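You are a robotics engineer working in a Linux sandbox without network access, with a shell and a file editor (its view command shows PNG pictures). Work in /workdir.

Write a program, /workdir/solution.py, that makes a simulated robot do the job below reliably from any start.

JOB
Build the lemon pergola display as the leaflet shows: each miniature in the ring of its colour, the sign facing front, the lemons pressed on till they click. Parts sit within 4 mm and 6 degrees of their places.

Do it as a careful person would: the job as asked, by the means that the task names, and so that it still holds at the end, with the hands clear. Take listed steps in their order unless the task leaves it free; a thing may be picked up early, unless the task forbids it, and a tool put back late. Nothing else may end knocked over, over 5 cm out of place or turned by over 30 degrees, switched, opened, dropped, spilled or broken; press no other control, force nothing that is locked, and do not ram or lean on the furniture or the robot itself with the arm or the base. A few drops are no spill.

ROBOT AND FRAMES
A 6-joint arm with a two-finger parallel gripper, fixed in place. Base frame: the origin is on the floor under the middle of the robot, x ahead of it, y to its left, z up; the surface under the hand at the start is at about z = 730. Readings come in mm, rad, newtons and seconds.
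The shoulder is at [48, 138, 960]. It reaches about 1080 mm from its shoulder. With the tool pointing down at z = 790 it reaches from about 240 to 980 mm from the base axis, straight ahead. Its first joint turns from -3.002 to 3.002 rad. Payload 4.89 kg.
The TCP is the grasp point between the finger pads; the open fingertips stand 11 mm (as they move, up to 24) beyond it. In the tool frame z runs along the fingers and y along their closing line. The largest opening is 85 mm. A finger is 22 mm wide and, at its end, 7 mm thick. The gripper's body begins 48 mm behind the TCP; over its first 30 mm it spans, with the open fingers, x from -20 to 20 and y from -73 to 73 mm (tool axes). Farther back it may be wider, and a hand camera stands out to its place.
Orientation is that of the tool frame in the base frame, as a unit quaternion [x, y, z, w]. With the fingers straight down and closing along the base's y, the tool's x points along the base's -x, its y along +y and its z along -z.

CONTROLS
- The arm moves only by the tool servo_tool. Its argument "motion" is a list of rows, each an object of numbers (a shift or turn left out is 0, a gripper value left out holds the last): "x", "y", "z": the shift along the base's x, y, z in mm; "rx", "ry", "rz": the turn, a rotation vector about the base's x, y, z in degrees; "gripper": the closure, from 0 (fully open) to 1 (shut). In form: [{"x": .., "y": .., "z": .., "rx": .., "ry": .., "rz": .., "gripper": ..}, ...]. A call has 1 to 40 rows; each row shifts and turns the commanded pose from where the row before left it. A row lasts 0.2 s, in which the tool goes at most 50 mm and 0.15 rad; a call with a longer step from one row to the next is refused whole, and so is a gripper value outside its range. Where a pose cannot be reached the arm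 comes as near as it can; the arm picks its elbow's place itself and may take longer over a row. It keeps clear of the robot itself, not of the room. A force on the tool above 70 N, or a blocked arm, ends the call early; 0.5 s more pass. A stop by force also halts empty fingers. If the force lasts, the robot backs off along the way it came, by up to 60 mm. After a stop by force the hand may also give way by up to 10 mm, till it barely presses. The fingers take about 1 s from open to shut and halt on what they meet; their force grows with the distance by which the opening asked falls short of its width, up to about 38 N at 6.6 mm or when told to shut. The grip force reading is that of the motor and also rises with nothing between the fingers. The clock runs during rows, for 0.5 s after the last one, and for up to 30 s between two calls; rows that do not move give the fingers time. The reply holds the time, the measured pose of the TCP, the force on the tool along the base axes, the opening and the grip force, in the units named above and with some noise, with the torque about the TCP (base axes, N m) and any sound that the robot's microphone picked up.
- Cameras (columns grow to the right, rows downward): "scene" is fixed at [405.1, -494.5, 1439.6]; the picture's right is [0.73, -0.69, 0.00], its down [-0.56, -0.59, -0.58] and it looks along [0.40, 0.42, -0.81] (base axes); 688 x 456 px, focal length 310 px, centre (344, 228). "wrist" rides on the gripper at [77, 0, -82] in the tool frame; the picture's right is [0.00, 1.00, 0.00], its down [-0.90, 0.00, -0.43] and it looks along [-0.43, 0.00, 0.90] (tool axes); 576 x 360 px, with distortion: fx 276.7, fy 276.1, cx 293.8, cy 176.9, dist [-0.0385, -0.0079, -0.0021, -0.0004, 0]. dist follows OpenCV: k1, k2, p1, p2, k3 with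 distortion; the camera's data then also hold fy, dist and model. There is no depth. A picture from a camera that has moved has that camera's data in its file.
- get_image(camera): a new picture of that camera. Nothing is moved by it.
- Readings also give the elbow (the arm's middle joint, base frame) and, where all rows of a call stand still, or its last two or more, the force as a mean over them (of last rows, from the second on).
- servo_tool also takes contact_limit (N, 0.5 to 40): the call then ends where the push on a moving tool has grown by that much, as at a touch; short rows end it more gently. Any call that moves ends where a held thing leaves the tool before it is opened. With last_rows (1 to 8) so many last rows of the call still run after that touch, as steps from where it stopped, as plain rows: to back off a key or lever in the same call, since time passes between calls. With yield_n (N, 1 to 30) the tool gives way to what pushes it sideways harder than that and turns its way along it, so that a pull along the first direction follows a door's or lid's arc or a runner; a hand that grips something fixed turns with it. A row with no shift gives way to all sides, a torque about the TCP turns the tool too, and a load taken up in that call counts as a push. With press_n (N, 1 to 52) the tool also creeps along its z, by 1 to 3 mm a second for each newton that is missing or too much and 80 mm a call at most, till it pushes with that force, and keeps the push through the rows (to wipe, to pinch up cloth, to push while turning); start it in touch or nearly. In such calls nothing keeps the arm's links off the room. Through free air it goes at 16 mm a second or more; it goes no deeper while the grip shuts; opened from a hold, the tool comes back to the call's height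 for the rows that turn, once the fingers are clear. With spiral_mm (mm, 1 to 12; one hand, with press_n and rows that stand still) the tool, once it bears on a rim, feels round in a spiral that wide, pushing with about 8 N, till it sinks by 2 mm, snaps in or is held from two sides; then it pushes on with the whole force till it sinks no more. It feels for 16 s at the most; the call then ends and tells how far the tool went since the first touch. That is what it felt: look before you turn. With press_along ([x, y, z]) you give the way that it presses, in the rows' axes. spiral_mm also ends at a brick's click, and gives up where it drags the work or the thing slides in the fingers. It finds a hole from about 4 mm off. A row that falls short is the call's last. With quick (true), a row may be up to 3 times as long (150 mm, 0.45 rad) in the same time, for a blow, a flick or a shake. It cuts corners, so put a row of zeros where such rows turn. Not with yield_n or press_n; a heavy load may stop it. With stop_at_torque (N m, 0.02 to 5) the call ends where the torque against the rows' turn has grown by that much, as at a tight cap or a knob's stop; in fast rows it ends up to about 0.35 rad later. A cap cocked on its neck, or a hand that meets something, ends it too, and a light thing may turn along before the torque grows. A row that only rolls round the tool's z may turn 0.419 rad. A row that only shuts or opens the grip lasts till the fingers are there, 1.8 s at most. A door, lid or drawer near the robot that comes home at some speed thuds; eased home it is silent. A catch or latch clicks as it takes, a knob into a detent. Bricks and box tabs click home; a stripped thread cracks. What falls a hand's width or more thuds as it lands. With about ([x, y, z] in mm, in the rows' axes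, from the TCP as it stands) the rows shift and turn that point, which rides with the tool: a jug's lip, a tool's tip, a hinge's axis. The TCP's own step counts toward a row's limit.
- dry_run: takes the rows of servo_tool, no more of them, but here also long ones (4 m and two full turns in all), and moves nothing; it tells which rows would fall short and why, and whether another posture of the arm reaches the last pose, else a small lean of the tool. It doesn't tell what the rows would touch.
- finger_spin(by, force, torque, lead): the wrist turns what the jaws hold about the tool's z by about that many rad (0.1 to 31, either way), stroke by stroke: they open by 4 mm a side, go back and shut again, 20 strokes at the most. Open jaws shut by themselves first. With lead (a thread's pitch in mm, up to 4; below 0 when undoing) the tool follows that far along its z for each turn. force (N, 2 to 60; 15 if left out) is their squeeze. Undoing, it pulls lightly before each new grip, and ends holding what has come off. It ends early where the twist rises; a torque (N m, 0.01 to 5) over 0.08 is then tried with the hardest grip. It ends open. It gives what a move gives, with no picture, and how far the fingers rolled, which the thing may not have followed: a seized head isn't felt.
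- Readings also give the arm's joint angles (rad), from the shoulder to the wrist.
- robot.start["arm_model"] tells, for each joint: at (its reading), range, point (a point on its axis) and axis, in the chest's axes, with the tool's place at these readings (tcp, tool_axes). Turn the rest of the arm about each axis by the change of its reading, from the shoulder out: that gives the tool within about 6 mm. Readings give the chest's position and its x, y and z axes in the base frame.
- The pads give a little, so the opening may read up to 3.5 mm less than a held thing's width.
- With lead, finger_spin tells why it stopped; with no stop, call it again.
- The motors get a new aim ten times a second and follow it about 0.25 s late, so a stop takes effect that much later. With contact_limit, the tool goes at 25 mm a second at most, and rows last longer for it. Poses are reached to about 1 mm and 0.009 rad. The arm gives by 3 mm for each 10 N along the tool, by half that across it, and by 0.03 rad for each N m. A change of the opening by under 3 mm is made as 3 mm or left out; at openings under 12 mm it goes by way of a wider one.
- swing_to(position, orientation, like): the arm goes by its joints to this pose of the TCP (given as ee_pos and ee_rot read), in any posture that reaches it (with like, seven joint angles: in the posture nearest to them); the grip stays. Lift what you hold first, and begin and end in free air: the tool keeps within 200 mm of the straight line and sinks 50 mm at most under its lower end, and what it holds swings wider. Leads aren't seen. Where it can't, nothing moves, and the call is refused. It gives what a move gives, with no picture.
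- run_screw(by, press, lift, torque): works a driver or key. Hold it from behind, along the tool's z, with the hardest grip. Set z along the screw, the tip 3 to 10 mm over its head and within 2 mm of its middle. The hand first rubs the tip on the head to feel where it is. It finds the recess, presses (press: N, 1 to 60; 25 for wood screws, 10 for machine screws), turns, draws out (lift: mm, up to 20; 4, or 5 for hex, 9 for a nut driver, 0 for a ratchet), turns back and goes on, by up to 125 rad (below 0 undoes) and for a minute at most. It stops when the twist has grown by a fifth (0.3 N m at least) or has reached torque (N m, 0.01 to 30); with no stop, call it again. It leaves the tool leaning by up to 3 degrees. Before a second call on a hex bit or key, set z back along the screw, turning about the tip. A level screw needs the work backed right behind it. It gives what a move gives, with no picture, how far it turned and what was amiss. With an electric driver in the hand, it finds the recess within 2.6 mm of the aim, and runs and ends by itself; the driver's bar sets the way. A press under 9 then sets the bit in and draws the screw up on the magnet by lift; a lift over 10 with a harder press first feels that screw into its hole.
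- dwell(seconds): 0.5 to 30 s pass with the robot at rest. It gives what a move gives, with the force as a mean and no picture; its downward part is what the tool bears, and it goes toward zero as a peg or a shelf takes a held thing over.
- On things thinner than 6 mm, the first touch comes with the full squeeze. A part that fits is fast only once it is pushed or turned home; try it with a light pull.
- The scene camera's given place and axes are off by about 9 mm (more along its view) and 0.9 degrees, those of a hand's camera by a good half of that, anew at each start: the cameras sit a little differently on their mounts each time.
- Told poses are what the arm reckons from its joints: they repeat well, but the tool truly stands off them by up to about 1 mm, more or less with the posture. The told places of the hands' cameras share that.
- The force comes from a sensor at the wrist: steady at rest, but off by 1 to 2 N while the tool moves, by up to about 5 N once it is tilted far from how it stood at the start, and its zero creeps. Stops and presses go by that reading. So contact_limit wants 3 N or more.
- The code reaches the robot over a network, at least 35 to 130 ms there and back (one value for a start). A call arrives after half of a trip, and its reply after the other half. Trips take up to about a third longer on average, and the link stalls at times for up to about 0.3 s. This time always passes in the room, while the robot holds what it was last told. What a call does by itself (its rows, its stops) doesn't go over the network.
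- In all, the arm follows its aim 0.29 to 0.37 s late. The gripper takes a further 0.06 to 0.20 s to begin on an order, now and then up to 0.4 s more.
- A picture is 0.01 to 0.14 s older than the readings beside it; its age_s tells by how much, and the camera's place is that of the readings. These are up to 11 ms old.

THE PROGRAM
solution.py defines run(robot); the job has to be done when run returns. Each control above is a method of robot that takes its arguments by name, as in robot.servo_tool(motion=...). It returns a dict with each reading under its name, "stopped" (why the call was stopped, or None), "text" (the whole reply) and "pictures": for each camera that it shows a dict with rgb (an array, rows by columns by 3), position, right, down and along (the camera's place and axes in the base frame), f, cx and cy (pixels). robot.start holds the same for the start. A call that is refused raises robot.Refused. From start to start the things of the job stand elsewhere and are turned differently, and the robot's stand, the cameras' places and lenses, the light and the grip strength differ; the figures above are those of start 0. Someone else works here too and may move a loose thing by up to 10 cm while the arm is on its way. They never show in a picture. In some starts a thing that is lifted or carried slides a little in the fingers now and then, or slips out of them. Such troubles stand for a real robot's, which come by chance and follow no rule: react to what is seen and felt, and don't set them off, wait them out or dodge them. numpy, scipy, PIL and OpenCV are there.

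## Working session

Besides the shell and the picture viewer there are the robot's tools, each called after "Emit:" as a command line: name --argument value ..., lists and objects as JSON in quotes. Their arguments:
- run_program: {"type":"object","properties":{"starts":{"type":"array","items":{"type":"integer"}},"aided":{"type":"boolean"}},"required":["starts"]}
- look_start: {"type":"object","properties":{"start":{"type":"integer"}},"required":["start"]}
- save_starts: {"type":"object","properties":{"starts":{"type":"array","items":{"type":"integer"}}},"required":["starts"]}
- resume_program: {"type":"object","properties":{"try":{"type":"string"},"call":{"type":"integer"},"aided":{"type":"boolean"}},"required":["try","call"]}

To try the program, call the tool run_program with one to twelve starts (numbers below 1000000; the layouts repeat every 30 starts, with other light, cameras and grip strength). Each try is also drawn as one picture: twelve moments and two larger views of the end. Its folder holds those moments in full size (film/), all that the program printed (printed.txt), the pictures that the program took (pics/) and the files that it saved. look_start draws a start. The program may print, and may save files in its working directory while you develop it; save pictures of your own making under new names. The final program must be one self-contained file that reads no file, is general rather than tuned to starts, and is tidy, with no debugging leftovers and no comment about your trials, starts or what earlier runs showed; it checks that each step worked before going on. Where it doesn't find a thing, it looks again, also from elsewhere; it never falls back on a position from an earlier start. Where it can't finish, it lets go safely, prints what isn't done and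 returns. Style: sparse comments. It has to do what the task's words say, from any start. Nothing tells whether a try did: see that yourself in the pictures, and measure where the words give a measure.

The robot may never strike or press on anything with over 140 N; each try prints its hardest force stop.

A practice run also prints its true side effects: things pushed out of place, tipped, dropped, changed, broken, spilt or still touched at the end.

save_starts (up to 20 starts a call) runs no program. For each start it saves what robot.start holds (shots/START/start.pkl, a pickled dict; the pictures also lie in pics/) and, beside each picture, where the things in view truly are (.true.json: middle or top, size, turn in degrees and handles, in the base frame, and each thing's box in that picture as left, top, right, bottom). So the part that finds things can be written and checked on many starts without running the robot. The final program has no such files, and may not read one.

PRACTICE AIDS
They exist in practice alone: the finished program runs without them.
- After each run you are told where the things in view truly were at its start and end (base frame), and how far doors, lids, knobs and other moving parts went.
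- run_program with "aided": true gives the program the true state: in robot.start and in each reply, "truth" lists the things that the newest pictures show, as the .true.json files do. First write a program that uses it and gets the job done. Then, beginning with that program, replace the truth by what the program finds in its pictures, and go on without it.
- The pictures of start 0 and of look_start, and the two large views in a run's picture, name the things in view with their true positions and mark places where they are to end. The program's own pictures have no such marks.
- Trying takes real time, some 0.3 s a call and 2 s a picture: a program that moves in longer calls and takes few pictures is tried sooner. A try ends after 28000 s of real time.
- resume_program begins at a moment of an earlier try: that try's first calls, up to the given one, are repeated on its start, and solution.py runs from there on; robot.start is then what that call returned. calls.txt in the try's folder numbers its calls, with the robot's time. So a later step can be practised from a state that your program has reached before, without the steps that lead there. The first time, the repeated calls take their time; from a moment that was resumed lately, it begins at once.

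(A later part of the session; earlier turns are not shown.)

```bash
cd /workdir && ls && wc -l src/*.py && cat exp2.py && cat mk.py
```

```text
cal0.py
dev.py
dev0.py
e1.py
e2.py
e3.py
ed.py
ex.py
ex.sh
exlib.py
exp1.py
exp2.py
lg.sh
lib.py
m1.py
m2.py
mk.py
p1.py
p2.py
p3.py
p4.py
p5.py
par.sh
pics
runs
shots
show.py
sm.sh
solution.py
src
src_bak1
src_bak2
src_bak3
src_bak4
src_bak5
start0
t1.py
t10.py
t11.py
t12.py
t13.py
t14.py
t15.py
t16.py
t17.py
t18.py
t19.py
t2.py
t20.py
t21.py
t22.py
t23.py
t24.py
t25.py
t26.py
t27.py
t28.py
t29.py
t3.py
t30.py
t31.py
t32.py
t33.py
t34.py
t35.py
t36.py
t37.py
t4.py
t40.py
t41.py
t42.py
t43.py
t44.py
t45.py
t46.py
t47.py
t48.py
t49.py
t5.py
t50.py
t51.py
t6.py
t7.py
t8.py
t9.py
tmp
tools.py
   157 src/a_base.py
   199 src/b_shapes.py
   256 src/c_view.py
   318 src/d_find.py
   169 src/e_arm.py
   135 src/f_plan.py
   246 src/g_bench.py
   586 src/h_build.py
    73 src/z_dev.py
  2139 total

MAX_TROUBLES = 4
_b=Builder.build
def _build(self):
    site=self.sites[5];thing=self.choose(site);views=self.inspect(thing)
    _,hold,pick,place=self.direct(thing,site);self.pick(thing,hold,pick,views)
    goal=shift(*DROP[:3])@turn(Z,DROP[3])@turn(X,DROP[4]) if DROP[0] else shift(*DROP[1:3],0)@shift(z=DROP[5])@self.origin@turn(Z,DROP[3])@turn(X,DROP[4])
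    self.travel(goal@inv(self.held.pose));self.arm.grip(40);self.held=None;self.arm.go(shift(z=60)@self.arm.aim)
    self.survey();checkpoint(self)
    if GO:
        while not site.part and self.troubles<=MAX_TROUBLES:
            try:
                checkpoint(self);self.advance(site)
            except Trouble as e:
                note('TROUBLE',e);self.troubles+=1;self.failed[self.hold]+=1;self.let_go();self.survey()
Builder.build=_build
"""mk.py [final | RUN CALL]"""
import sys,glob,re
lib=''.join(open(f).read() for f in sorted(glob.glob('/workdir/src/[a-y]_*.py')))
if sys.argv[1:]==['final']:
    out=''.join(l for l in lib.splitlines(True) if '# DEV' not in l)
else:
    res=(sys.argv[1],int(sys.argv[2]),int(sys.argv[-1])) if len(sys.argv)>2 else None
    out=lib+open('/workdir/src/z_dev.py').read()+f'RESUME = {res!r}\n'
compile(out,'solution.py','exec');open('/workdir/solution.py','w').write(out);print(len(out.splitlines()),'lines')
```

```bash
cd /workdir && cat src/a_base.py src/b_shapes.py
```

```text
"""Builds the lemon pergola display: miniatures, sign, posts, beams, rafters, lemons.

Parts are found by fitting their outlines to the hand camera's pictures. Lengths are in mm,
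angles in degrees unless they are joint angles, and poses are 4 x 4 matrices.
"""
import copy
from collections import Counter
from contextlib import suppress
from functools import cached_property, lru_cache
from itertools import chain, islice, product

import cv2
import numpy as np
from scipy import ndimage
from scipy.interpolate import PchipInterpolator
from scipy.optimize import least_squares, linear_sum_assignment
from scipy.spatial.transform import Rotation

X, Y, Z = np.eye(3)
inv, norm = np.linalg.inv, np.linalg.norm


class Trouble(Exception):
    """A step did not work out."""


# ---------------------------------------------------------------- geometry

def shift(x=0.0, y=0.0, z=0.0):
    T = np.eye(4)
    T[:3, 3] = x, y, z
    return T


def twist(v):
    T = shift(*v[:3])
    T[:3, :3] = cv2.Rodrigues(np.array(v[3:6], float))[0]
    return T


def turn(axis, degrees):
    return twist(np.r_[0, 0, 0, np.radians(degrees) * np.asarray(axis)])


def rotvec(T):
    return Rotation.from_matrix(T[:3, :3]).as_rotvec()


def placed(T, point):
    T = T.copy()
    T[:3, 3] = point
    return T


def apply(T, points):
    return np.asarray(points, float) @ T[:3, :3].T + T[:3, 3]


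def unit(v):
    return v / np.maximum(norm(v, axis=-1, keepdims=True), 1e-9)


def heading(v):
    return np.degrees(np.arctan2(v[1], v[0]))


def angle(a, b):
    return np.degrees(np.arccos(np.clip(unit(a) @ unit(b), -1, 1)))


def swing(a, b):
    """The smallest turn that takes direction a to b."""
    return turn(unit(np.cross(a, b)), angle(a, b))


def downward(yaw=0.0, pitch=0.0):
    """The tool pointing down, its camera looking towards yaw, its fingers pitched that way."""
    return turn(Z, yaw) @ turn(Y, 180 - pitch)


def box(x0, x1, y0, y1, z0, z1):
    return shift((x0 + x1) / 2, (y0 + y1) / 2, (z0 + z1) / 2), np.abs([x1 - x0, y1 - y0, z1 - z0]) / 2


def moved(T, boxes):
    return [(T @ B, half) for B, half in boxes]


def local(boxes, points):
    frames = np.array([B for B, _ in boxes])
    return (points[None] - frames[:, None, :3, 3]) @ frames[:, :3, :3], np.array([h for _, h in boxes])[:, None]


def distance_table(boxes, points):
    inside, half = local(boxes, points)
    out = np.abs(inside) - half
    return norm(np.maximum(out, 0), axis=2) + np.minimum(out.max(2), 0)


def distances(boxes, points):
    """Signed distance of each point from the nearest box."""
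    return distance_table(boxes, points).min(0) if boxes else np.full(len(points), np.inf)


def boxes_near(boxes, centre, radius):
    return [b for b, d in zip(boxes, distance_table(boxes, centre[None])) if d < radius] if boxes else []


def gap(boxes, points, horizon=40.0):
    """The least distance between a cloud of points and the boxes, up to the horizon."""
    centre = points.mean(0)
    near = boxes_near(boxes, centre, norm(points - centre, axis=1).max() + horizon)
    return min(horizon, distances(near, points).min())


def hidden(boxes, points, eye, grow=0.0):
    """Which points a box hides from the eye."""
    if not boxes:
        return np.zeros(len(points), bool)
    inside, half = local(boxes, np.vstack([points, eye]))
    start, ray = inside[:, :-1], inside[:, -1:] - inside[:, :-1] + 1e-9
    a, b = (-half - grow - start) / ray, (half + grow - start) / ray
    return (np.maximum(np.minimum(a, b).max(2), 0) < np.minimum(np.maximum(a, b).min(2), 1)).any(0)


def skin(boxes, step):
    """Points all over the faces of the boxes."""
    clouds = []
    for B, half in boxes:
        grid = np.stack(np.meshgrid(*[np.linspace(-h, h, int(2 * h / step) + 2) for h in half]), -1).reshape(-1, 3)
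        clouds.append(apply(B, grid[(np.abs(grid) > half - 1e-6).any(1)]))
    return np.vstack(clouds)


def line(a, b, step=5.0):
    a, b = np.array(a, float), np.array(b, float)
    n = max(2, int(norm(b - a) / step))
    return a + np.linspace(0, 1, n + 2)[1:-1, None] * (b - a), np.tile(unit(b - a), (n, 1))


def circle(x, y, z, r, n):
    a = np.arange(n) * 2 * np.pi / n
    return np.c_[x + r * np.cos(a), y + r * np.sin(a), z + 0 * a], np.c_[-np.sin(a), np.cos(a), 0 * a]


def loop(corners, step=5.0):
    return [line(a, b, step) for a, b in zip(corners, corners[1:] + corners[:1])]


def lid(x0, x1, y0, y1, z, step):
    return loop([(x0, y0, z), (x1, y0, z), (x1, y1, z), (x0, y1, z)], step)


def joined(edges):
    return np.vstack([e[0] for e in edges]), np.vstack([e[1] for e in edges])


# ---------------------------------------------------------------- the kit

class Shape:
    """What all shapes have; the parts of the kit get the rest from describe."""

    def __init__(self, name, boxes, points):
        self.name, self.boxes, self.skin = name, boxes, points
        self.size, self.middle = np.ptp(points, axis=0), (points.min(0) + points.max(0)) / 2

    def describe(self, tint, core, likely, wobble, flips=(), marks=()):
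        """tint: its colour, which the points of core show; likely: the least merit of a true find;
        wobble: the doubt in a rough guess at its turn; flips: turns that leave it looking much the same;
        marks: what tells those apart, as (weight, colour, points, their outward directions)."""
        self.tint, self.core, self.likely, self.wobble, self.flips, self.marks = tint, core, likely, wobble, flips, marks


class Block(Shape):
    """A shape with flat faces: boxes for its body, and its edges as points with tangents."""

    def __init__(self, name, boxes, edges):
        super().__init__(name, boxes, skin(boxes, max(7, boxes[0][1].max() / 20)))
        self.points, self.tangents = joined(edges)

    def outline(self, eye):
        seen = ~hidden(self.boxes, self.points, eye, -0.05)
        return self.points[seen], self.tangents[seen]


class Turned(Shape):
    """A shape that is round about its z: its profile as (z, radius), the stretches of it
    that have a clear outline, the spacing of points on that, and its rims."""

    def __init__(self, name, profile, flanks, pitch, rims, boxes):
        self.flanks, self.pitch = np.concatenate([np.arange(a, b, pitch / 12) for a, b in flanks]), pitch
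        self.z, self.r = np.array(profile, float).T
        self.rims = joined([circle(0, 0, z, r, n) for z, r, n in rims])
        levels = np.linspace(0, self.z[-1], int(self.z[-1] / 6) + 2)
        super().__init__(name, boxes, np.vstack([circle(0, 0, z, self.radius(z), 12)[0] for z in levels]))

    def radius(self, z):
        return np.interp(z, self.z, self.r, left=0, right=0)

    def band(self, levels):
        """Points around the shape at these levels, and their outward directions."""
        points = np.vstack([circle(0, 0, z, self.radius(z), 20)[0] for z in levels])
        slope = self.radius(points[:, 2] + 0.5) - self.radius(points[:, 2] - 0.5)
        return points, unit(np.c_[unit(points[:, :2]), -slope])

    def outline(self, eye):
        z = self.flanks
        r, slope = self.radius(z), self.radius(z + 0.5) - self.radius(z - 0.5)
        cosine = (r - slope * (z - eye[2])) / max(norm(eye[:2]), 0.1)
        z, r, slope, cosine = (v[np.abs(cosine) < 1] for v in (z, r, slope, cosine))
        spaced = np.diff(np.floor((z + np.abs(np.diff(r * cosine, prepend=0)).cumsum()) / self.pitch), prepend=-1) > 0
        z, r, slope, cosine = (np.tile(v[spaced], 2) for v in (z, r, slope, cosine))
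        a = np.arctan2(eye[1], eye[0]) + np.arccos(cosine) * np.repeat([1, -1], len(z) // 2)
        flank = np.c_[r * np.cos(a), r * np.sin(a), z]
        along = unit(np.cross(np.c_[np.cos(a), np.sin(a), -slope], eye - flank))
        points, tangents = joined([(flank, along), self.rims])
        ray = points[:, None] + np.geomspace(1, 90, 20)[:, None] * unit(eye - points)[:, None]
        seen = (np.hypot(ray[..., 0], ray[..., 1]) > self.radius(ray[..., 2]) - 0.15).all(1)
        return points[seen], tangents[seen]


def curve(profile):
    z, r = np.array(profile, float).T
    fine = np.linspace(z[0], z[-1], 90)
    return np.c_[fine, PchipInterpolator(z, r)(fine)]


def notched_bar(name, length, width, height, notches, gap, depth, side, extra=()):
    """A bar along x with notches in its top (side 1) or its bottom (side -1)."""
    x, y, top = length / 2, width / 2, side * height / 2
    floor = top - side * depth
    cuts = [-x] + [n + s * gap / 2 for n in notches for s in (-1, 1)] + [x]
    boxes = [box(-x, x, -y, y, -top, floor)]
    edges = loop([(-x, -y, -top), (x, -y, -top), (x, y, -top), (-x, y, -top)]) + list(extra)
    for a, b in zip(cuts[::2], cuts[1::2]):
        boxes.append(box(a, b, -y, y, -top, top))
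        edges += loop([(a, -y, top), (b, -y, top), (b, y, top), (a, y, top)], 4)
    edges += [line((e, -y, z), (e, y, z), 2) for e in (-x, x) for z in (-top, top)]
    for s in (-y, y):
        edges += [line((e, s, -top), (e, s, top), 4) for e in (-x, x)]
        for a, b in zip(cuts[1:-1:2], cuts[2::2]):
            edges += [line((a, s, top), (a, s, floor)), line((a, s, floor), (b, s, floor)),
                      line((b, s, floor), (b, s, top))]
    return Block(name, boxes, edges)


TABLE_Z, PLINTH_HEIGHT, TRAY_HEIGHT = 730.0, 28.0, 8.0
RINGS = [(x, 5.0) for x in (-86, -43, 0, 43, 86)]
HOLES = [(x, y) for y in (-55.0, 55.0) for x in (-110.0, 110.0)]
NOTCHES = (-72.0, -24.0, 24.0, 72.0)
SLOT_Y = -60.0

# The plinth's frame lies in the middle of its top; its front is towards -y.
PLINTH = Block("plinth", [box(-130, 130, -80, 80, -PLINTH_HEIGHT, 0)],
               loop([(-130.1, -80.1, 0), (130.1, -80.1, 0), (130.1, 80.1, 0), (-130.1, 80.1, 0)], 9)
               + loop([(-65.7, -63, 0), (65.7, -63, 0), (65.7, -57, 0), (-65.7, -57, 0)], 7)
               + [circle(x, y, 0, 20.6, 24) for x, y in RINGS] + [circle(x, y, 0, 7.15, 16) for x, y in HOLES])
DISPLAY = Block("display", [box(-135, 135, -85, 85, 0, 195)], lid(-135, 135, -85, 85, 195, 30))
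BEAM = notched_bar("beam", 269.6, 15.6, 15.6, NOTCHES, 11.0, 6.0, 1,
                   [circle(x, 0, z, 4.1, 10) for x in (-110, 110) for z in (-7.8, 7.8)])
RAFTER = notched_bar("rafter", 169.6, 9.85, 15.6, (-55, 55), 17.0, 6.0, -1)
# The sign stands on its frame's origin; its face is towards -y.
SIGN = Block("sign", [box(-65, 65, -2.6, 2.6, 0, 42)],
             [line((-65, y, z), (65, y, z), 5) for y in (-2.6, 2.6) for z in (0, 42)]
             + [line((x, y, 0), (x, y, 42), 3) for x in (-65, 65) for y in (-2.6, 2.6)]
             + [line((x, -2, z), (x, 2, z), 0.6) for x in (-65, 65) for z in (0, 42)])
BOTTLE = Turned("miniature",
                [(0, 14.9), (15.9, 14.9), (16, 15.2), (49, 15.2), (49.1, 14.9), (60, 14.5), (68, 13), (76, 9.7),
                 (81, 7.6), (88.4, 7.5), (88.5, 8.85), (102, 8.85)],
                [(18, 48), (90, 101)], 2.5,
                [(0.5, 14.7, 28), (16, 15.2, 28), (22.5, 15.2, 28), (42.5, 15.2, 28), (49, 15.2, 28), (88.5, 8.85, 20), (102, 8.85, 24)],
                [box(-14, 14, -14, 14, 0, 74), box(-8.8, 8.8, -8.8, 8.8, 74, 102)])
POST = Turned("post", [(0, 6.75), (156.8, 6.75), (156.9, 3.7), (184, 3.7), (186, 2.2)],
              [(3, 154), (159, 183)], 4.0,
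              [(0, 6.75, 20), (156.8, 6.75, 24), (186, 2.2, 8)],
              [box(-6.7, 6.7, -6.7, 6.7, 0, 156), box(-3.7, 3.7, -3.7, 3.7, 156, 186)])
# A lemon's frame lies in the mouth of its socket.
LEMON = Turned("lemon",
               curve([(0, 7.7), (3, 10), (8, 12.5), (14, 14.3), (20, 14.9), (26, 14), (32, 11.2), (37, 7.3), (40, 3.5),
                      (41, 2.7), (43.3, 2.2), (44.2, 0.8)]),
               [(1, 43)], 2.0, [(0, 7.7, 24), (3, 10, 28), (0, 4, 12)],
               [box(-13.5, 13.5, -13.5, 13.5, 5, 33), box(-7, 7, -7, 7, 0, 42)])

BOTTLE.describe(None, circle(0, 0, 93, 6, 8)[0], 0.33, (0.004, 0.004, 0))
POST.describe("brown", line((0, 0, 30), (0, 0, 150))[0], 0.45, (0.06, 0.06, 0), [shift(z=-29.2) @ turn(Y, 180)],
              [(0.15, "pine", line((0, 0, 161), (0, 0, 184), 3)[0])])
LEMON.describe("yellow", np.vstack([circle(0, 0, z, r, 8)[0] for z, r in ((12, 10), (20, 12), (28, 10), (35, 5))]),
               0.34, (0.08, 0.08, 0), [turn(Y, 180)],
               [(0.2, "green", *LEMON.band([2.2])), (-0.9, "green", *LEMON.band([34, 37, 39]))])
SIGN.describe("clay", line((-50, 0, 42), (50, 0, 42))[0], 0.3, (0.03, 0.02, 0.02), [turn(Z, 180)],
              [(0.1, tint, line((-50, y, 28), (50, y, 28))[0], unit(y * Y)) for tint, y in (("clay", 2.6), ("pale", -2.6))])
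BEAM.describe("brown", line(-130 * X, 130 * X)[0], 0.35, (0.15, 0.05, 0.04), [turn(X, a) for a in (90, 180, 270)])
RAFTER.describe("oak", line(-80 * X, 80 * X)[0], 0.42, (0.1, 0.07, 0.05), [turn(X, 180)])


def tray(name, width, depth, fittings):
    """A board on the table, with fittings given as (x0, x1, y0, y1, top)."""
    solids = [(-width / 2, width / 2, -depth / 2, depth / 2, TRAY_HEIGHT)] + fittings
    return Block(name, [box(*s[:4], 0, s[4]) for s in solids], [edge for s in solids for edge in lid(*s, 14)])


PEGS = [(x, -91.0) for x in (-102, -34, 34, 102)]
HOLDER = shift(105.5, -55.5, TRAY_HEIGHT) @ turn(Z, -90)
RACK_TRAY = tray("tray with the rack", 280, 280, [(-124, 124, 84, 116, 28)]
                 + [(x - 3, x + 3, y - 3, y + 3, 17) for x, y in PEGS])
RAIL_TRAY = tray("tray with the rails", 290, 310,
                 [(-135, 55, y - 4, y + 4, 16) for y in (-25.5, -86)] + [(x - 4, x + 4, 72, 150, 16) for x in (-48, 48)]
                 + [(93, 102, -129, 17, 18), (109, 118, -129, 17, 18)])
# The table's frame lies in the middle of its front edge. Walls stand to its right and behind it,
# a door stands out from the right wall, and another table adjoins it on the left.
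TABLE = Block("table", [box(0, 780, -600, 600, -60, 0)], lid(0, 780, -600, 600, 0, 30))
ROOM = [box(-1200, 900, -800, -595, -800, 1400), box(740, 900, -800, 1400, -800, 1400),
        box(-1200, -98, -800, -480, -800, 1400), box(0, 780, 600, 1400, -60, 60)]
SLANT = shift(z=5) @ turn(X, -30)
LEAFLET = Block("leaflet", moved(SLANT, [box(-210, 210, 0, 10, 0, 305)]) + [box(-210, 210, 10, 170, 0, 10)],
                [line(*apply(SLANT, ends), 12) for ends in ([(-210, 0, 0), (210, 0, 0)], [(-210, 0, 0), (-210, 0, 200)],
                                                            [(210, 0, 0), (210, 0, 200)])])


# ---------------------------------------------------------------- the hand

CAMERA_AT = np.array([77.0, 0.0, -82.0])


def fingertip(opening):
    """How far the fingertips stand beyond the TCP."""
    return np.sqrt(56.8 ** 2 - (opening / 2 - 5.4) ** 2) - 32.0


@lru_cache(maxsize=None)
def hand_boxes(opening):
    """The fingers' pads and links, then the body and its camera, in the tool frame."""
    def link(a, b, half_x, half_y):
        a, b = np.r_[0, a], np.r_[0, b]
        return shift(*(a + b) / 2) @ swing(Z, b - a), np.array([half_x, half_y, norm(b - a) / 2 + 2])

    y, tip = opening / 2, fingertip(opening)
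    bend = np.arcsin(37.1 / 56.8) - np.arcsin((y - 5.4) / 56.8) - 0.13
    knuckle = (30.6 + 31.8 * np.cos(bend), -83.4 + 31.8 * np.sin(bend))
    outer, inner = (y + 25.2, tip - 51.4), (y + 7.3, tip - 44.9)
    finger = [box(-11, 11, y, y + 7, tip - 38, tip), box(-8, 8, y + 5, y + 13, tip - 45, tip - 17),
              link((y + 12, tip - 38), outer, 13.5, 7), link(outer, knuckle, 13.5, 7),
              link(inner, (12.7, -76.9), 19.5, 6.5), link(knuckle, (30.6, -83.4), 12, 7)]
    body = [box(-20, 20, -25, 25, -78, -48), box(-36, 36, -38, 38, -190, -72), box(-58, -30, -18, 18, -145, -100),
            box(30, 85, -8, 8, -130, -100),
            (shift(*CAMERA_AT) @ turn(Y, -25.5) @ shift(z=-17), np.array([18.0, 18.0, 18.0]))]
    return finger + moved(turn(Z, 180), finger) + body


@lru_cache(maxsize=None)
def hand_skin(opening):
    """Clouds of points on the pads, the links and the body, each with the room that it needs."""
    boxes = hand_boxes(opening)
    return [(skin([boxes[0], boxes[6]], 6), 0), (skin(boxes[1:6] + boxes[7:12], 11), 1.5), (skin(boxes[12:], 16), 6)]
```

```bash
cd /workdir && cat src/c_view.py
```

```text
# ---------------------------------------------------------------- pictures

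# hue, its spread, range of saturation, range of brightness (the plinth's top is 1)
TINTS = {"yellow": (54, 13, (0.42, 9), (0.3, 9)), "orange": (23, 10, (0.54, 9), (0.55, 9)),
         "green": (115, 40, (0.3, 9), (0.1, 9)), "blue": (220, 25, (0.38, 9), (0.3, 9)),
         "red": (354, 13, (0.4, 9), (0.35, 9)), "dark": (20, 18, (0.3, 9), (0.02, 0.45)),
         "brown": (19, 13, (0.3, 9), (0.02, 0.83)), "oak": (28, 11, (0.36, 9), (0.1, 1.1)),
         "pine": (33, 8, (0.24, 0.58), (0.35, 9)), "clay": (14, 12, (0.28, 9), (0.2, 9)),
         "pale": (0, 999, (-1, 0.24), (0.3, 9))}
COLOURS = ("yellow", "orange", "green", "blue", "red")


class View:
    """A picture of the hand camera, with the tool's pose and the opening when it was taken."""

    def __init__(self, picture, tool, opening, mount, white):
        self.rgb = picture["rgb"]
        axes = np.array([picture["right"], picture["down"], picture["along"]]).T
        self.told = placed(twist(np.r_[0, 0, 0, Rotation.from_matrix(axes).as_rotvec()]), picture["position"])
        self.tool, self.opening = tool, opening
        self.focal = np.array([picture["f"], picture.get("fy", picture["f"])])
        self.centre = np.array([picture["cx"], picture["cy"]]) - 0.5
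        self.dist = np.array(picture.get("dist", np.zeros(5)), float)
        self.size = np.array(self.rgb.shape[1::-1])
        self.fingers = moved(tool, hand_boxes(round(opening))[:12])
        self.smooth = cv2.GaussianBlur(self.rgb.astype(np.float32), (0, 0), 0.7)
        self.smooth *= 128 / max(np.median(self.smooth), 40)
        self.twin = None
        self.adjust(mount, white)

    def adjust(self, mount, white=None):
        if white is not None:
            balanced = cv2.GaussianBlur((self.rgb / white).astype(np.float32), (0, 0), 0.7)
            self.hsv, self.log, self.tints = cv2.cvtColor(balanced, cv2.COLOR_RGB2HSV), np.log(balanced + 0.04), {}
            self.chroma = balanced @ np.float32([[-325, -160], [600, 160], [-275, 0]])
        self.pose = self.told @ mount
        self.eye = self.pose[:3, 3]

    def moved_to(self, tool):
        """The same camera at another pose of the tool, to tell what it would see."""
        other = copy.copy(self)
        other.pose = tool @ inv(self.tool) @ self.pose
        other.eye, other.fingers = other.pose[:3, 3], moved(tool, hand_boxes(85)[:12])
        return other

    def project(self, points):
        c = (points - self.eye) @ self.pose[:3, :3]
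        depth = np.maximum(c[..., 2], 1.0)
        x, y = c[..., 0] / depth, c[..., 1] / depth
        r = np.minimum(x * x + y * y, 2.5)
        k1, k2, p1, p2, k3 = self.dist
        gain = 1 + r * (k1 + r * (k2 + r * k3))
        bent = np.stack([x * gain + 2 * p1 * x * y + p2 * (r + 2 * x * x),
                         y * gain + 2 * p2 * x * y + p1 * (r + 2 * y * y)], -1)
        return bent * self.focal + self.centre

    def rays(self, pixels):
        flat = (np.asarray(pixels, float).reshape(-1, 1, 2) - self.centre) / self.focal
        return np.c_[cv2.undistortPoints(flat, np.eye(3), self.dist)[:, 0], np.ones(len(flat))] @ self.pose[:3, :3].T

    def on_plane(self, pixels, z):
        rays = self.rays(pixels)
        return self.eye + rays * ((z - self.eye[2]) / np.minimum(rays[:, 2], -0.05))[:, None]

    def inside(self, pixels, margin=4):
        return ((pixels > margin) & (pixels < self.size - 1 - margin)).all(-1)

    def sees(self, points, blockers=()):
        return self.inside(self.project(points)) & ~hidden(self.fingers + list(blockers), points, self.eye, 1.0)

    @cached_property
    def free(self):
        """1 where the picture shows the room, 0 where it shows the fingers."""
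        mask = np.ones(self.size[::-1], np.float32)
        for finger in self.fingers:
            corners = np.clip(self.project(skin([(finger[0], finger[1] + 1)], 999)), -2000, 2000)
            cv2.fillConvexPoly(mask, cv2.convexHull(corners.astype(np.int32)), 0)
        return cv2.erode(mask, np.ones((5, 5)), borderValue=0)

    def tint(self, name):
        """How well each pixel matches a named colour, from 0 to 1."""
        if name not in self.tints:
            hue, spread, saturation, value = TINTS[name]
            h, s, v = np.moveaxis(self.hsv, 2, 0)
            margins = [(spread - np.abs((h - hue + 180) % 360 - 180)) / 5, (s - saturation[0]) / 0.1,
                       (saturation[1] - s) / 0.1, (v - value[0]) / 0.06, (value[1] - v) / 0.1]
            self.tints[name] = np.clip(np.min(margins, 0) + 0.5, 0, 1)
        return self.tints[name]

    def normals(self, points, tangents):
        pixels = self.project(points)
        along = unit(self.project(points + 0.2 * tangents) - pixels)
        return pixels, np.stack([-along[..., 1], along[..., 0]], -1)

    def contrast(self, shape, pixels, normals, reach):
        """The colour gradient across the outline, in steps of half a pixel along the normals.

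        With a twin picture, only edges count that both show at the same pixels.
        """
        steps = np.arange(-reach - 1, reach + 1.1, 0.5)
        across = pixels[:, None] + steps[:, None] * normals[:, None]
        along = normals[:, None, ::-1] * [1, -1]
        image = self.chroma if shape is LEMON else self.smooth
        colours = sum(sample(image, across + s * along, cv2.INTER_CUBIC) for s in (-1, 0, 1)) / 3
        gradient = norm(colours[:, 2:] - colours[:, :-2], axis=2)
        if self.twin:
            gradient = np.minimum(gradient, self.twin.contrast(shape, pixels, normals, reach)[1])
        return steps[1:-1], gradient

    def edges(self, shape, points, tangents, reach):
        """The picture's edge next to each outline point: pixel, normal and weight."""
        pixels, normals = self.normals(points, tangents)
        steps, g = self.contrast(shape, pixels, normals, reach)
        peaks = (g[:, 1:-1] >= g[:, :-2]) & (g[:, 1:-1] > g[:, 2:])
        merit = peaks * np.sqrt(g[:, 1:-1]) * np.exp(-0.7 * (steps[1:-1] / reach) ** 2)
        rows, best = np.arange(len(points)), merit.argmax(1) + 1
        a, b, c = g[rows, best - 1], g[rows, best], g[rows, best + 1]
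        offset = steps[best] + np.clip(0.25 * (a - c) / np.minimum(a - 2 * b + c, -1e-6), -0.5, 0.5)
        return pixels + offset[:, None] * normals, normals, peaks.any(1) * b ** 2 / (b ** 2 + 100)


def sample(image, pixels, how=cv2.INTER_LINEAR):
    pixels = np.clip(pixels, -9, 9999).astype(np.float32)
    return cv2.remap(image, pixels[..., 0], pixels[..., 1], how)


def outline_in(view, shape, T, blockers=()):
    """The outline points of a shape at T that the view shows, in the shape's frame."""
    points, tangents = shape.outline(apply(inv(T), view.eye))
    if not len(points):
        return points, tangents
    ray = unit(apply(inv(T), view.eye) - points)
    seen = view.sees(apply(T, points), blockers) & (np.abs((ray * tangents).sum(1)) < 0.97)
    return points[seen], tangents[seen]


def calibrate(views, T, mount):
    """The camera's true seat on its mount and the plinth's pose, from views of the plinth."""
    x = np.r_[mount[:3, 3], rotvec(mount), T[:3, 3], np.radians(heading(T[:, 0]))]

    def unpack(x):
        for view in views:
            view.adjust(twist(x[:6]))
        return twist(np.r_[x[6:9], 0, 0, x[9]])

    def misfit(x):
        T = unpack(x)
        errors = [((view.project(apply(T, points)) - pixels) * normals).sum(1) * weights
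                  for view, points, pixels, normals, weights in matches]
        return np.concatenate(errors + [x[:3] / 8, x[3:6] / 0.015])

    unpack(x)
    own = [fit(PLINTH, T, [view], (8, 8, 8, 0.02, 0.02, 0.05), scan=12)[0] for view in views]
    for reach in (2, 1.5, 1.5):
        matches = []
        for view, S in zip(views, own):
            points, tangents = outline_in(view, PLINTH, S)
            matches.append((view, points, *view.edges(PLINTH, apply(S, points), tangents @ S[:3, :3].T, reach)))
        if reach == 2:
            x = least_squares(misfit, x, loss="soft_l1", x_scale="jac").x
        x = least_squares(misfit, x, loss="cauchy", f_scale=0.3, x_scale="jac").x
        own = [unpack(x)] * len(views)
    return twist(x[:6]), own[0]


def support(shape, T, views, blockers=()):
    """The share of the visible outline that lies on an edge of the pictures, and its number of points."""
    hits = []
    for view in views:
        points, tangents = outline_in(view, shape, T, blockers)
        if len(points):
            found, _, weights = view.edges(shape, apply(T, points), tangents @ T[:3, :3].T, 2)
            hits.append(weights * np.exp(-((found - view.project(apply(T, points))) ** 2).sum(1) / 1.5))
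    hits = np.concatenate(hits + [np.zeros(0)])
    return hits.sum() / (len(hits) + 3), len(hits)


def tinted(views, T, blockers, name, points, outward=None):
    """The share of a thing's points that show a colour, of those that face the cameras."""
    points, values = apply(T, points), [np.zeros(0)]
    for view in views:
        seen = view.sees(points, blockers)
        if outward is not None:
            seen &= (unit(view.eye - points) @ T[:3, :3] * outward).sum(1) > 0.1
        values.append(sample(view.tint(name), view.project(points)[None])[0][seen])
    values = np.concatenate(values)
    return values.mean() if len(values) else 0.0


def motion_of(view, points, centre, normals):
    """How far each point's picture moves along its normal for a small shift and turn about the centre."""
    pixels = view.project(points)
    by_shift = np.stack([((view.project(points + 0.1 * e) - pixels) * normals).sum(1) for e in (X, Y, Z)], 1) / 0.1
    return np.c_[by_shift, np.cross(points - centre, by_shift)]


def fit(shape, T, views, slack, scan=0.0, blockers=(), frame=None):
    """Moves a shape from T onto the pictures' edges; gives the pose and its support.

    slack is the doubt in T as three shifts and three turns (rad) in the given frame, by default
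    the base's axes at the shape's origin. With scan, so many mm around T are searched first.
    """
    F = shift(*T[:3, 3]) if frame is None else frame
    axes, slack = F[:3, :3], np.maximum(slack, 1e-5)
    to_base = np.kron(np.eye(2), axes)
    state = np.zeros(6)

    def pose():
        return F @ twist(state) @ inv(F) @ T

    def outlines():
        S = pose()
        for view in views:
            points, tangents = outline_in(view, shape, S, blockers)
            if len(points):
                yield view, apply(S, points), tangents @ S[:3, :3].T

    if scan:
        steps, tables = [], []
        for view, points, tangents in outlines():
            pixels, normals = view.normals(points, tangents)
            steps.append(motion_of(view, points, F[:3, 3], normals) @ to_base)
            g = view.contrast(shape, pixels, normals, 40)[1]
            g = ndimage.maximum_filter1d(g / (g + 15), 3, axis=1)
            tables.append(g - ndimage.uniform_filter1d(g, 21, axis=1))
        if steps:
            steps, tables = np.vstack(steps), np.vstack(tables)
            rows, rng = np.arange(len(steps)), np.random.default_rng(0)
            spread = slack * scan / slack[:3].max()
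            pool = np.zeros((1, 6))
            for width, count in ((1, 4000), (0.3, 1500), (0.1, 800)):
                trials = pool[rng.integers(len(pool), size=count)] + rng.uniform(-1, 1, (count, 6)) * spread * width
                pool = np.vstack([pool, trials])
                cells = np.clip(np.rint(2 * pool @ steps.T + 81), 0, tables.shape[1] - 1).astype(int)
                merit = tables[rows, cells].mean(1) - 0.002 * ((pool / spread) ** 2).sum(1)
                pool = pool[np.argsort(-merit)[:12]]
            state = pool[0]
    for reach in (3, 2.5, 2, 1.5, 1.5):
        rows, errors, weights = [], [], []
        for view, points, tangents in outlines():
            found, normals, weight = view.edges(shape, points, tangents, reach)
            rows.append(motion_of(view, points, apply(F, state[:3]), normals) @ to_base)
            errors.append(((found - view.project(points)) * normals).sum(1))
            weights.append(weight)
        if not rows:
            return T, 0.0
        J, errors, weights = np.vstack(rows), np.concatenate(errors), np.concatenate(weights)
        step = np.zeros(6)
        for _ in range(4):
            w = weights / (1 + ((errors - J @ step) / (reach / 3)) ** 2)
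            step = np.linalg.solve(J.T @ (w[:, None] * J) + np.diag(slack ** -2.0),
                                   J.T @ (w * errors) - state / slack ** 2)
        state = state + step
    return pose(), support(shape, pose(), views, blockers)[0]
```

```bash
cd /workdir && cat src/d_find.py
```

```text
# ---------------------------------------------------------------- finding things

class Thing:
    """A shape at a pose; miniatures also have a colour."""

    def __init__(self, shape, pose, colour=None):
        self.shape, self.pose, self.colour = shape, pose, colour

    @property
    def kind(self):
        return self.shape, self.colour

    @property
    def boxes(self):
        return moved(self.pose, self.shape.boxes)

    @property
    def middle(self):
        return apply(self.pose, self.shape.middle)

    def __str__(self):
        return f"{self.colour} {self.shape.name}" if self.colour else self.shape.name


def boxes_of(things):
    return [b for thing in things for b in thing.boxes]


class Ground:
    """A grid over a rectangle of the table, on which pictures are laid out flat."""

    def __init__(self, low, high, step):
        self.step, self.pixels = step, {}
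        self.xy = np.stack(np.meshgrid(*[np.arange(a, b, step) for a, b in zip(low, high)], indexing="ij"), -1)

    def flat(self, view, image, z):
        if (view, z) not in self.pixels:
            self.pixels[view, z] = view.project(np.dstack([self.xy, np.full(self.xy.shape[:2], z)])).astype(np.float32)
        return sample(image, self.pixels[view, z])

    def blend(self, views, image_of, z, sharpness=4, least=1e-6):
        """The mean of the views' images on the plane at z; near and steep views count most."""
        total, weight = 0, least
        for view in views:
            height = view.eye[2] - z
            w = (300 * height / (((self.xy - view.eye[:2]) ** 2).sum(2) + height ** 2)) ** sharpness
            w = (w * self.flat(view, view.free, z)).astype(np.float32)[..., None]
            total, weight = total + w * np.atleast_3d(self.flat(view, image_of(view), z)), weight + w
        return np.squeeze(total / weight)

    def votes(self, views, tint, z):
        return self.blend(views, lambda view: view.tint(tint), z, 1, 0.3)

    def disc(self, outer, inner=-1.0):
        n = int(outer / self.step) + 1
        r = np.hypot(*np.mgrid[-n:n + 1, -n:n + 1]) * self.step
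        kernel = ((r <= outer) & (r > inner)).astype(np.float32)
        return kernel / kernel.sum()

    def peaks(self, merit, apart, count, least):
        tops = np.argwhere((merit == ndimage.maximum_filter(merit, int(2 * apart / self.step) + 1)) & (merit > least))
        return sorted(map(tuple, tops), key=lambda top: -merit[top])[:count]

    def spots(self, image, radius, count, least, z):
        """The places of round bright spots."""
        merit = (cv2.filter2D(image, -1, self.disc(radius))
                 - 0.5 * cv2.filter2D(image, -1, self.disc(2.8 * radius, 2 * radius)))
        return [shift(*self.xy[top], z) for top in self.peaks(merit, 1.2 * radius, count, least)]

    def patches(self, image, inner, outer, yaws, count, apart, z):
        """The poses at which the rectangle inner is brighter than the rest of the rectangle outer."""
        n = int(np.hypot(*np.abs(outer).reshape(2, 2).max(1)) / self.step) + 2
        grid = np.moveaxis(np.mgrid[-n:n + 1, -n:n + 1], 0, -1) * self.step
        best, best_yaw = np.zeros(image.shape), np.zeros(image.shape)
        for yaw in yaws:
            x, y = np.moveaxis(grid @ turn(Z, yaw)[:2, :2], -1, 0)
            a, b = (np.clip(np.min([x - r[0], r[1] - x, y - r[2], r[3] - y], 0) / self.step + 0.5, 0, 1)
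                    for r in (inner, outer))
            merit = cv2.filter2D(image.astype(np.float32), -1, a / a.sum() - (b - a) / (b - a).sum())
            best_yaw[merit > best] = yaw
            best = np.maximum(best, merit)
        return [shift(*self.xy[top], z) @ turn(Z, best_yaw[top]) for top in self.peaks(best, apart, count, 1e-3)]


def nearest_views(views, shape, T, count=4, blockers=()):
    points = apply(T, shape.skin[::len(shape.skin) // 30 + 1])
    merits = [view.sees(points, blockers).mean() / norm(view.eye - points.mean(0)) for view in views]
    return [views[k] for k in np.argsort(merits)[::-1][:count] if merits[k] > 0]


def find_plinth(view, z):
    """The plinth's pose in one view, from its row of rings, its holes and its slot."""
    ground = Ground(view.eye[:2] - [350, 600], view.eye[:2] + [600, 600], 2.0)
    pale = ground.flat(view, view.smooth.min(2), z)
    shown = cv2.erode(ground.flat(view, view.free, z), np.ones((5, 5)))

    def darker(inner, outer):
        return np.clip(cv2.filter2D(pale, -1, outer) / (cv2.filter2D(pale, -1, inner) + 5) - 1, -0.3, 0.6) * shown

    ring = np.minimum(darker(ground.disc(20.6, 16), ground.disc(27, 22)), darker(ground.disc(20.6, 16), ground.disc(12)))
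    spot = darker(ground.disc(5), ground.disc(14, 9))
    ring, spot = cv2.dilate(ring, np.ones((3, 3))), cv2.dilate(spot, np.ones((5, 5)))
    marks = [(ring, p, 2) for p in RINGS] + [(spot, p, 1) for p in HOLES]
    marks += [(spot, (x, SLOT_Y), 1) for x in (-50, -25, 0, 25, 50)]
    best = (-np.inf, None)
    for yaw in range(0, 360, 3):
        R = turn(Z, yaw)
        merit = sum(weight * np.roll(image, -np.rint(R[:2, :2] @ p / ground.step).astype(int), (0, 1))
                    for image, p, weight in marks)
        if merit.max() > best[0]:
            best = merit.max(), shift(*ground.xy[np.unravel_index(merit.argmax(), merit.shape)], z) @ R
    return fit(PLINTH, best[1], [view], (6, 6, 6, 0.01, 0.01, 0.05), scan=8)


def find_plinth_again(views, plinth, blockers):
    """The pose of a plinth that may have been shifted, with parts on it; blockers are given in its frame."""
    ground = Ground(plinth[:2, 3] - 330, plinth[:2, 3] + 330, 3.0)
    pale, yaw = ground.blend(views, lambda view: view.log.min(2), plinth[2, 3]), round(heading(plinth[:, 0]))
    seeds = ground.patches(pale, (-130, 130, -80, 80), (-145, 145, -95, 95), range(yaw - 44, yaw + 45, 2), 3, 20, plinth[2, 3])
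    fits = [fit(PLINTH, T, nearest_views(views, PLINTH, T), (8, 8, 0.3, 0, 0, 0.04), 10, moved(T, blockers))
            for T in [plinth] + seeds]
    T, merit = max(fits, key=lambda f: f[1])
    if merit < 0.4:
        raise Trouble("the plinth is not to be seen")
    return T


def find_fixtures(views, near, z):
    """The table, the leaflet and the two trays, for the bench around the point near."""
    ground = Ground(near[:2] - [400, 800], near[:2] + [520, 800], 4.0)
    image = ground.blend(views, lambda view: view.log, z)
    across, along = (norm(np.gradient(image, axis=k), axis=2) for k in (0, 1))
    x = ground.xy[:, 0, 0]
    front = x[(np.quantile(across[:, 70:-70], 0.3, axis=1) * (x < near[0])).argmax()]
    sides = np.quantile(along[(x > front + 10) & (x < front + 400)], 0.3, axis=0)
    middle = ground.xy[0, (sides[:-300] + sides[300:]).argmax() + 150, 1]
    table = fit(TABLE, shift(front, middle, z), views, (6, 6, 0.1, 0, 0, 0.01), scan=8)[0]
    top = (ground.xy[..., 0] > front) & (np.abs(ground.xy[..., 1] - middle) < 595)
    back = top & (ground.xy[..., 0] > front + 300) & (norm(ground.xy - near[:2], axis=2) > 160)

    def best(shape, seeds):
        fits = [fit(shape, T, nearest_views(views, shape, T), (14, 14, 0.1, 0, 0, 0.04), scan=28) for T in seeds]
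        T, merit = max(fits, key=lambda f: f[1], default=(None, 0))
        if merit < 0.3:
            raise Trouble(f"the {shape.name} is not to be seen")
        return Thing(shape, T)

    pale, warm = image.min(2), image[..., 0] - image[..., 2]
    edges = ground.patches(back * np.maximum(pale - np.median(pale[back]), 0), (-208, 208, 8, 24), (-232, 232, -16, 24),
                           range(-130, -49, 2), 10, 16, z)
    boards = ground.patches(top * np.clip(warm - np.median(warm[top]), 0, 0.25), (-142, 142, -148, 148),
                            (-165, 165, -170, 170), range(0, 180, 5), 3, 120, z)
    boards = [T @ turn(Z, a) for T in boards for a in range(0, 360, 90)]
    return Thing(TABLE, table), best(LEAFLET, edges), best(RACK_TRAY, boards), best(RAIL_TRAY, boards)


def resting(shape, place, R, boxes, steepest=0.3):
    """The pose of a shape turned by R with its middle over place, let down onto the boxes along place's x."""
    points = apply(R, shape.skin - shape.middle)
    along = np.linspace(-0.9, 0.9, 41) * points[:, 0].max() * (0.3 if shape is LEMON else 1)
    levels = np.arange(-1, 45, 2.0)
    probes = apply(place, [(x, 0, z) for x in along for z in levels])
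    heights = ((distances(boxes, probes) < 0).reshape(len(along), -1) * (levels + 1)).max(1)
    slopes = np.linspace(-steepest, steepest, 61) * (shape is not LEMON)
    centres = (heights - slopes[:, None] * along).max(1)
    k = (centres + np.abs(slopes)).argmin()
    return place @ shift(z=centres[k] - points[:, 2].min()) @ turn(Y, -np.degrees(slopes[k])) @ R @ shift(*-shape.middle)


def merit_of(thing, views, blockers):
    """How well the views bear out a thing: its outline's support, weighed by its colours."""
    shape, T = thing.shape, thing.pose
    bonus = sum(weight * tinted(views, T, blockers, *mark) for weight, *mark in shape.marks)
    colour = tinted(views, T, blockers, shape.tint or thing.colour, shape.core)
    return (support(shape, T, views, blockers)[0] + bonus) * np.clip(2 * colour - 0.5, 0.1, 1)


def merit_needed(thing, table):
    """The least merit of a true find. The floor and the things at the table's back have the parts' colours, too."""
    return thing.shape.likely + np.interp(thing.middle[0] - table.pose[0, 3], (-6, -2, 8, 440, 560), (1, 0.1, 0, 0, 0.2))


def prone(thing):
    return isinstance(thing.shape, Turned) and thing.pose[2, 2] < 0.9


def refit(thing, views, blockers=(), scan=0.0, doubt=1.0):
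    """The thing moved onto the views' edges; doubt scales how far it may go."""
    shape = thing.shape
    slack = np.r_[6.0, 6.0, 2.0 if shape is SIGN else 6.0, (0.15, 0.1, 0) if prone(thing) else shape.wobble] * doubt
    T = fit(shape, thing.pose, views, slack, scan, blockers, placed(thing.pose, thing.middle))[0]
    return Thing(shape, T, thing.colour)


def jogged(thing, moves):
    """The thing after each of the moves, which are given in its own axes about its middle."""
    about = thing.pose @ shift(*thing.shape.middle)
    return [Thing(thing.shape, about @ move @ shift(*-thing.shape.middle), thing.colour) for move in moves]


def identify(guesses, views, blockers, scan, thorough=False):
    """The best of several guesses at one thing, fitted, and its merit."""
    def best_of(things):
        return max(things, key=lambda thing: merit_of(thing, views, blockers))

    def bettered(thing, moves, reach=0.0):
        return best_of([thing] + [refit(other, views, blockers, reach) for other in jogged(thing, moves)])

    best = best_of(refit(guess, views, blockers, scan) for guess in guesses)
    shape = best.shape
    if shape is SIGN or (thorough and (isinstance(shape, Block) or (shape is POST and prone(best)))):
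        # Long parallel edges are easily taken for one another.
        along, up = (Z, X) if shape is POST else (X, Z)
        if thorough:
            best = refit(best_of(jogged(best, [shift(*d * along) for d in range(-60, 61, 2)])), views, blockers)
        best = bettered(best, [shift(*y * Y + z * up) for y in range(-8, 9, 4) for z in (-7, -2, 2, 7)])
    best = bettered(best, shape.flips, 3.0)
    if thorough and shape is LEMON:
        # A lemon may lean on an edge at any angle.
        for size in (25, 10):
            best = bettered(best, [turn(X, a) @ turn(Y, b) for a, b in product((-size, 0, size), repeat=2)], 4.0)
    return best, merit_of(best, views, blockers)


def ways_to_rest(shape, place, boxes):
    """The poses in which a beam, a rafter or a lemon may rest at a place."""
    if shape is LEMON:
        return [place @ shift(z=TRAY_HEIGHT)] + [resting(shape, place @ turn(Z, yaw), turn(Y, 90), boxes)
                                                 for yaw in range(0, 360, 30)]
    poses = [resting(shape, place, turn(X, roll), boxes, steepest)
             for roll in {BEAM: (0, 30, -30), RAFTER: (0, 90)}.get(shape, ()) for steepest in (0.02, 0.3)]
    return poses[::2] + [T for level, T in zip(poses[::2], poses[1::2]) if angle(T[:3, 0], level[:3, 0]) > 2]


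def guesses_for(shape, colour, ground, views, fixtures, plinth, raised):
    """Where parts of a kind may be: for each spot, the ways in which one could rest there.

    raised is how far above the usual heights to look.
    """
    table_z, boxes = fixtures[0].pose[2, 3], boxes_of([*fixtures[2:], plinth])
    z, upright, lying = table_z + raised, np.eye(4), turn(Y, 90)

    def bars(tint, length, width):
        ridges = []
        for height in (12, 28 - raised / 2):
            dark = -ground.blend(views, lambda view: view.log[..., 2], z + height)
            ridge = cv2.morphologyEx(dark, cv2.MORPH_TOPHAT, (ground.disc(22) > 0).astype(np.uint8))
            ridges.append(np.minimum(ridge, 0.8) * ground.votes(views, tint, z + height))
        x, y = length / 2, width / 2 + raised / 7
        return ground.patches(np.sqrt(np.mean(ridges, 0)), (-x, x, -y, y), (-x - 30, x + 30, -y - 4, y + 4),
                              range(0, 180, 2), 16, 8, table_z)

    def spots(tint, heights, radius, count, least):
        return ground.spots(np.min([ground.votes(views, tint, z + h) for h in heights], 0), radius, count, least, table_z)

    if shape is BOTTLE:
        for T in spots(colour, [106], 7, 2, 0.3):
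            yield [resting(shape, T, upright, boxes)]
        for T in spots(colour, [19], 7, 3, 0.4):
            yield [resting(shape, T @ turn(Z, yaw) @ shift(x=-44), lying, boxes) for yaw in range(0, 360, 15)]
    elif shape is POST:
        for T in spots("dark", [55, 100, 145], 5, 7, 0.2):
            yield [T @ shift(z=TRAY_HEIGHT)]
        for T in bars("brown", 156, 14):
            yield [resting(shape, T @ turn(Z, yaw) @ shift(x=15), lying, boxes) for yaw in (0, 180)]
    elif shape is LEMON:
        for T in spots("yellow", [21], 12, 9, 0.3):
            yield ways_to_rest(shape, T, boxes)
    elif shape is SIGN:
        yield [fixtures[3].pose @ HOLDER]
        for T in ground.patches(ground.votes(views, "clay", z + 46), (-65, 65, -3, 3), (-85, 85, -9, 9),
                                range(0, 180, 3), 3, 10, table_z):
            yield [resting(shape, T, upright, boxes)]
    else:
        for T in bars(shape.tint, shape.size[0], 22 if shape is BEAM else 17):
            yield ways_to_rest(shape, T, boxes)


def overlaps(thing, boxes):
    core = apply(thing.pose, thing.shape.middle + 0.6 * (thing.shape.skin - thing.shape.middle))
    return (distances(boxes, core) < 0).mean() > 0.08


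def find_parts(wanted, views, fixtures, built, earlier=(), misses=()):
    """Looks for the wanted parts, given as (shape, colour); gives those that it finds.

    earlier: where parts were seen before; misses: finds that a near look did not bear out.
    """
    def refuted(thing):
        return sum(t.shape is thing.shape and norm(t.middle - thing.middle) < 15 for t in misses)

    def guesses():
        yield from ((thing.kind, [thing.pose]) for thing in earlier)
        for kind, raised in product(dict.fromkeys(wanted), (0, 22)):
            if sought[kind]:
                yield from ((kind, poses) for poses in guesses_for(*kind, ground, views, fixtures, built[0], raised))

    table = fixtures[0].pose[:3, 3]
    ground = Ground(table[:2] - [30, 600], table[:2] + [640, 600], 2.0)
    sought, known, trays = Counter(wanted), boxes_of(built), boxes_of(fixtures[2:])
    candidates = [(-0.05, thing) for thing in earlier if not refuted(thing)]
    for (shape, colour), poses in guesses():
        if sought[shape, colour] and distances(known, apply(poses[0], shape.middle)[None])[0] > 1:
            near = nearest_views(views, shape, poses[0], 4, known)
            thing, merit = identify([Thing(shape, T, colour) for T in poses], near, known + trays, 9.0)
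            margin = merit - merit_needed(thing, fixtures[0])
            thing.merit = merit  # DEV
            if margin > -0.08:
                candidates.append((margin - 0.15 * refuted(thing), thing))
            if margin > 0.2 and not refuted(thing) and not overlaps(thing, known):
                known = known + thing.boxes
                sought[shape, colour] -= 1
    found, sought = [], Counter(wanted)
    for _, thing in sorted(candidates, key=lambda c: -c[0]):
        if sought[thing.kind] and not overlaps(thing, boxes_of([*fixtures, *built, *found])):
            found.append(thing)
            sought[thing.kind] -= 1
    return found
```

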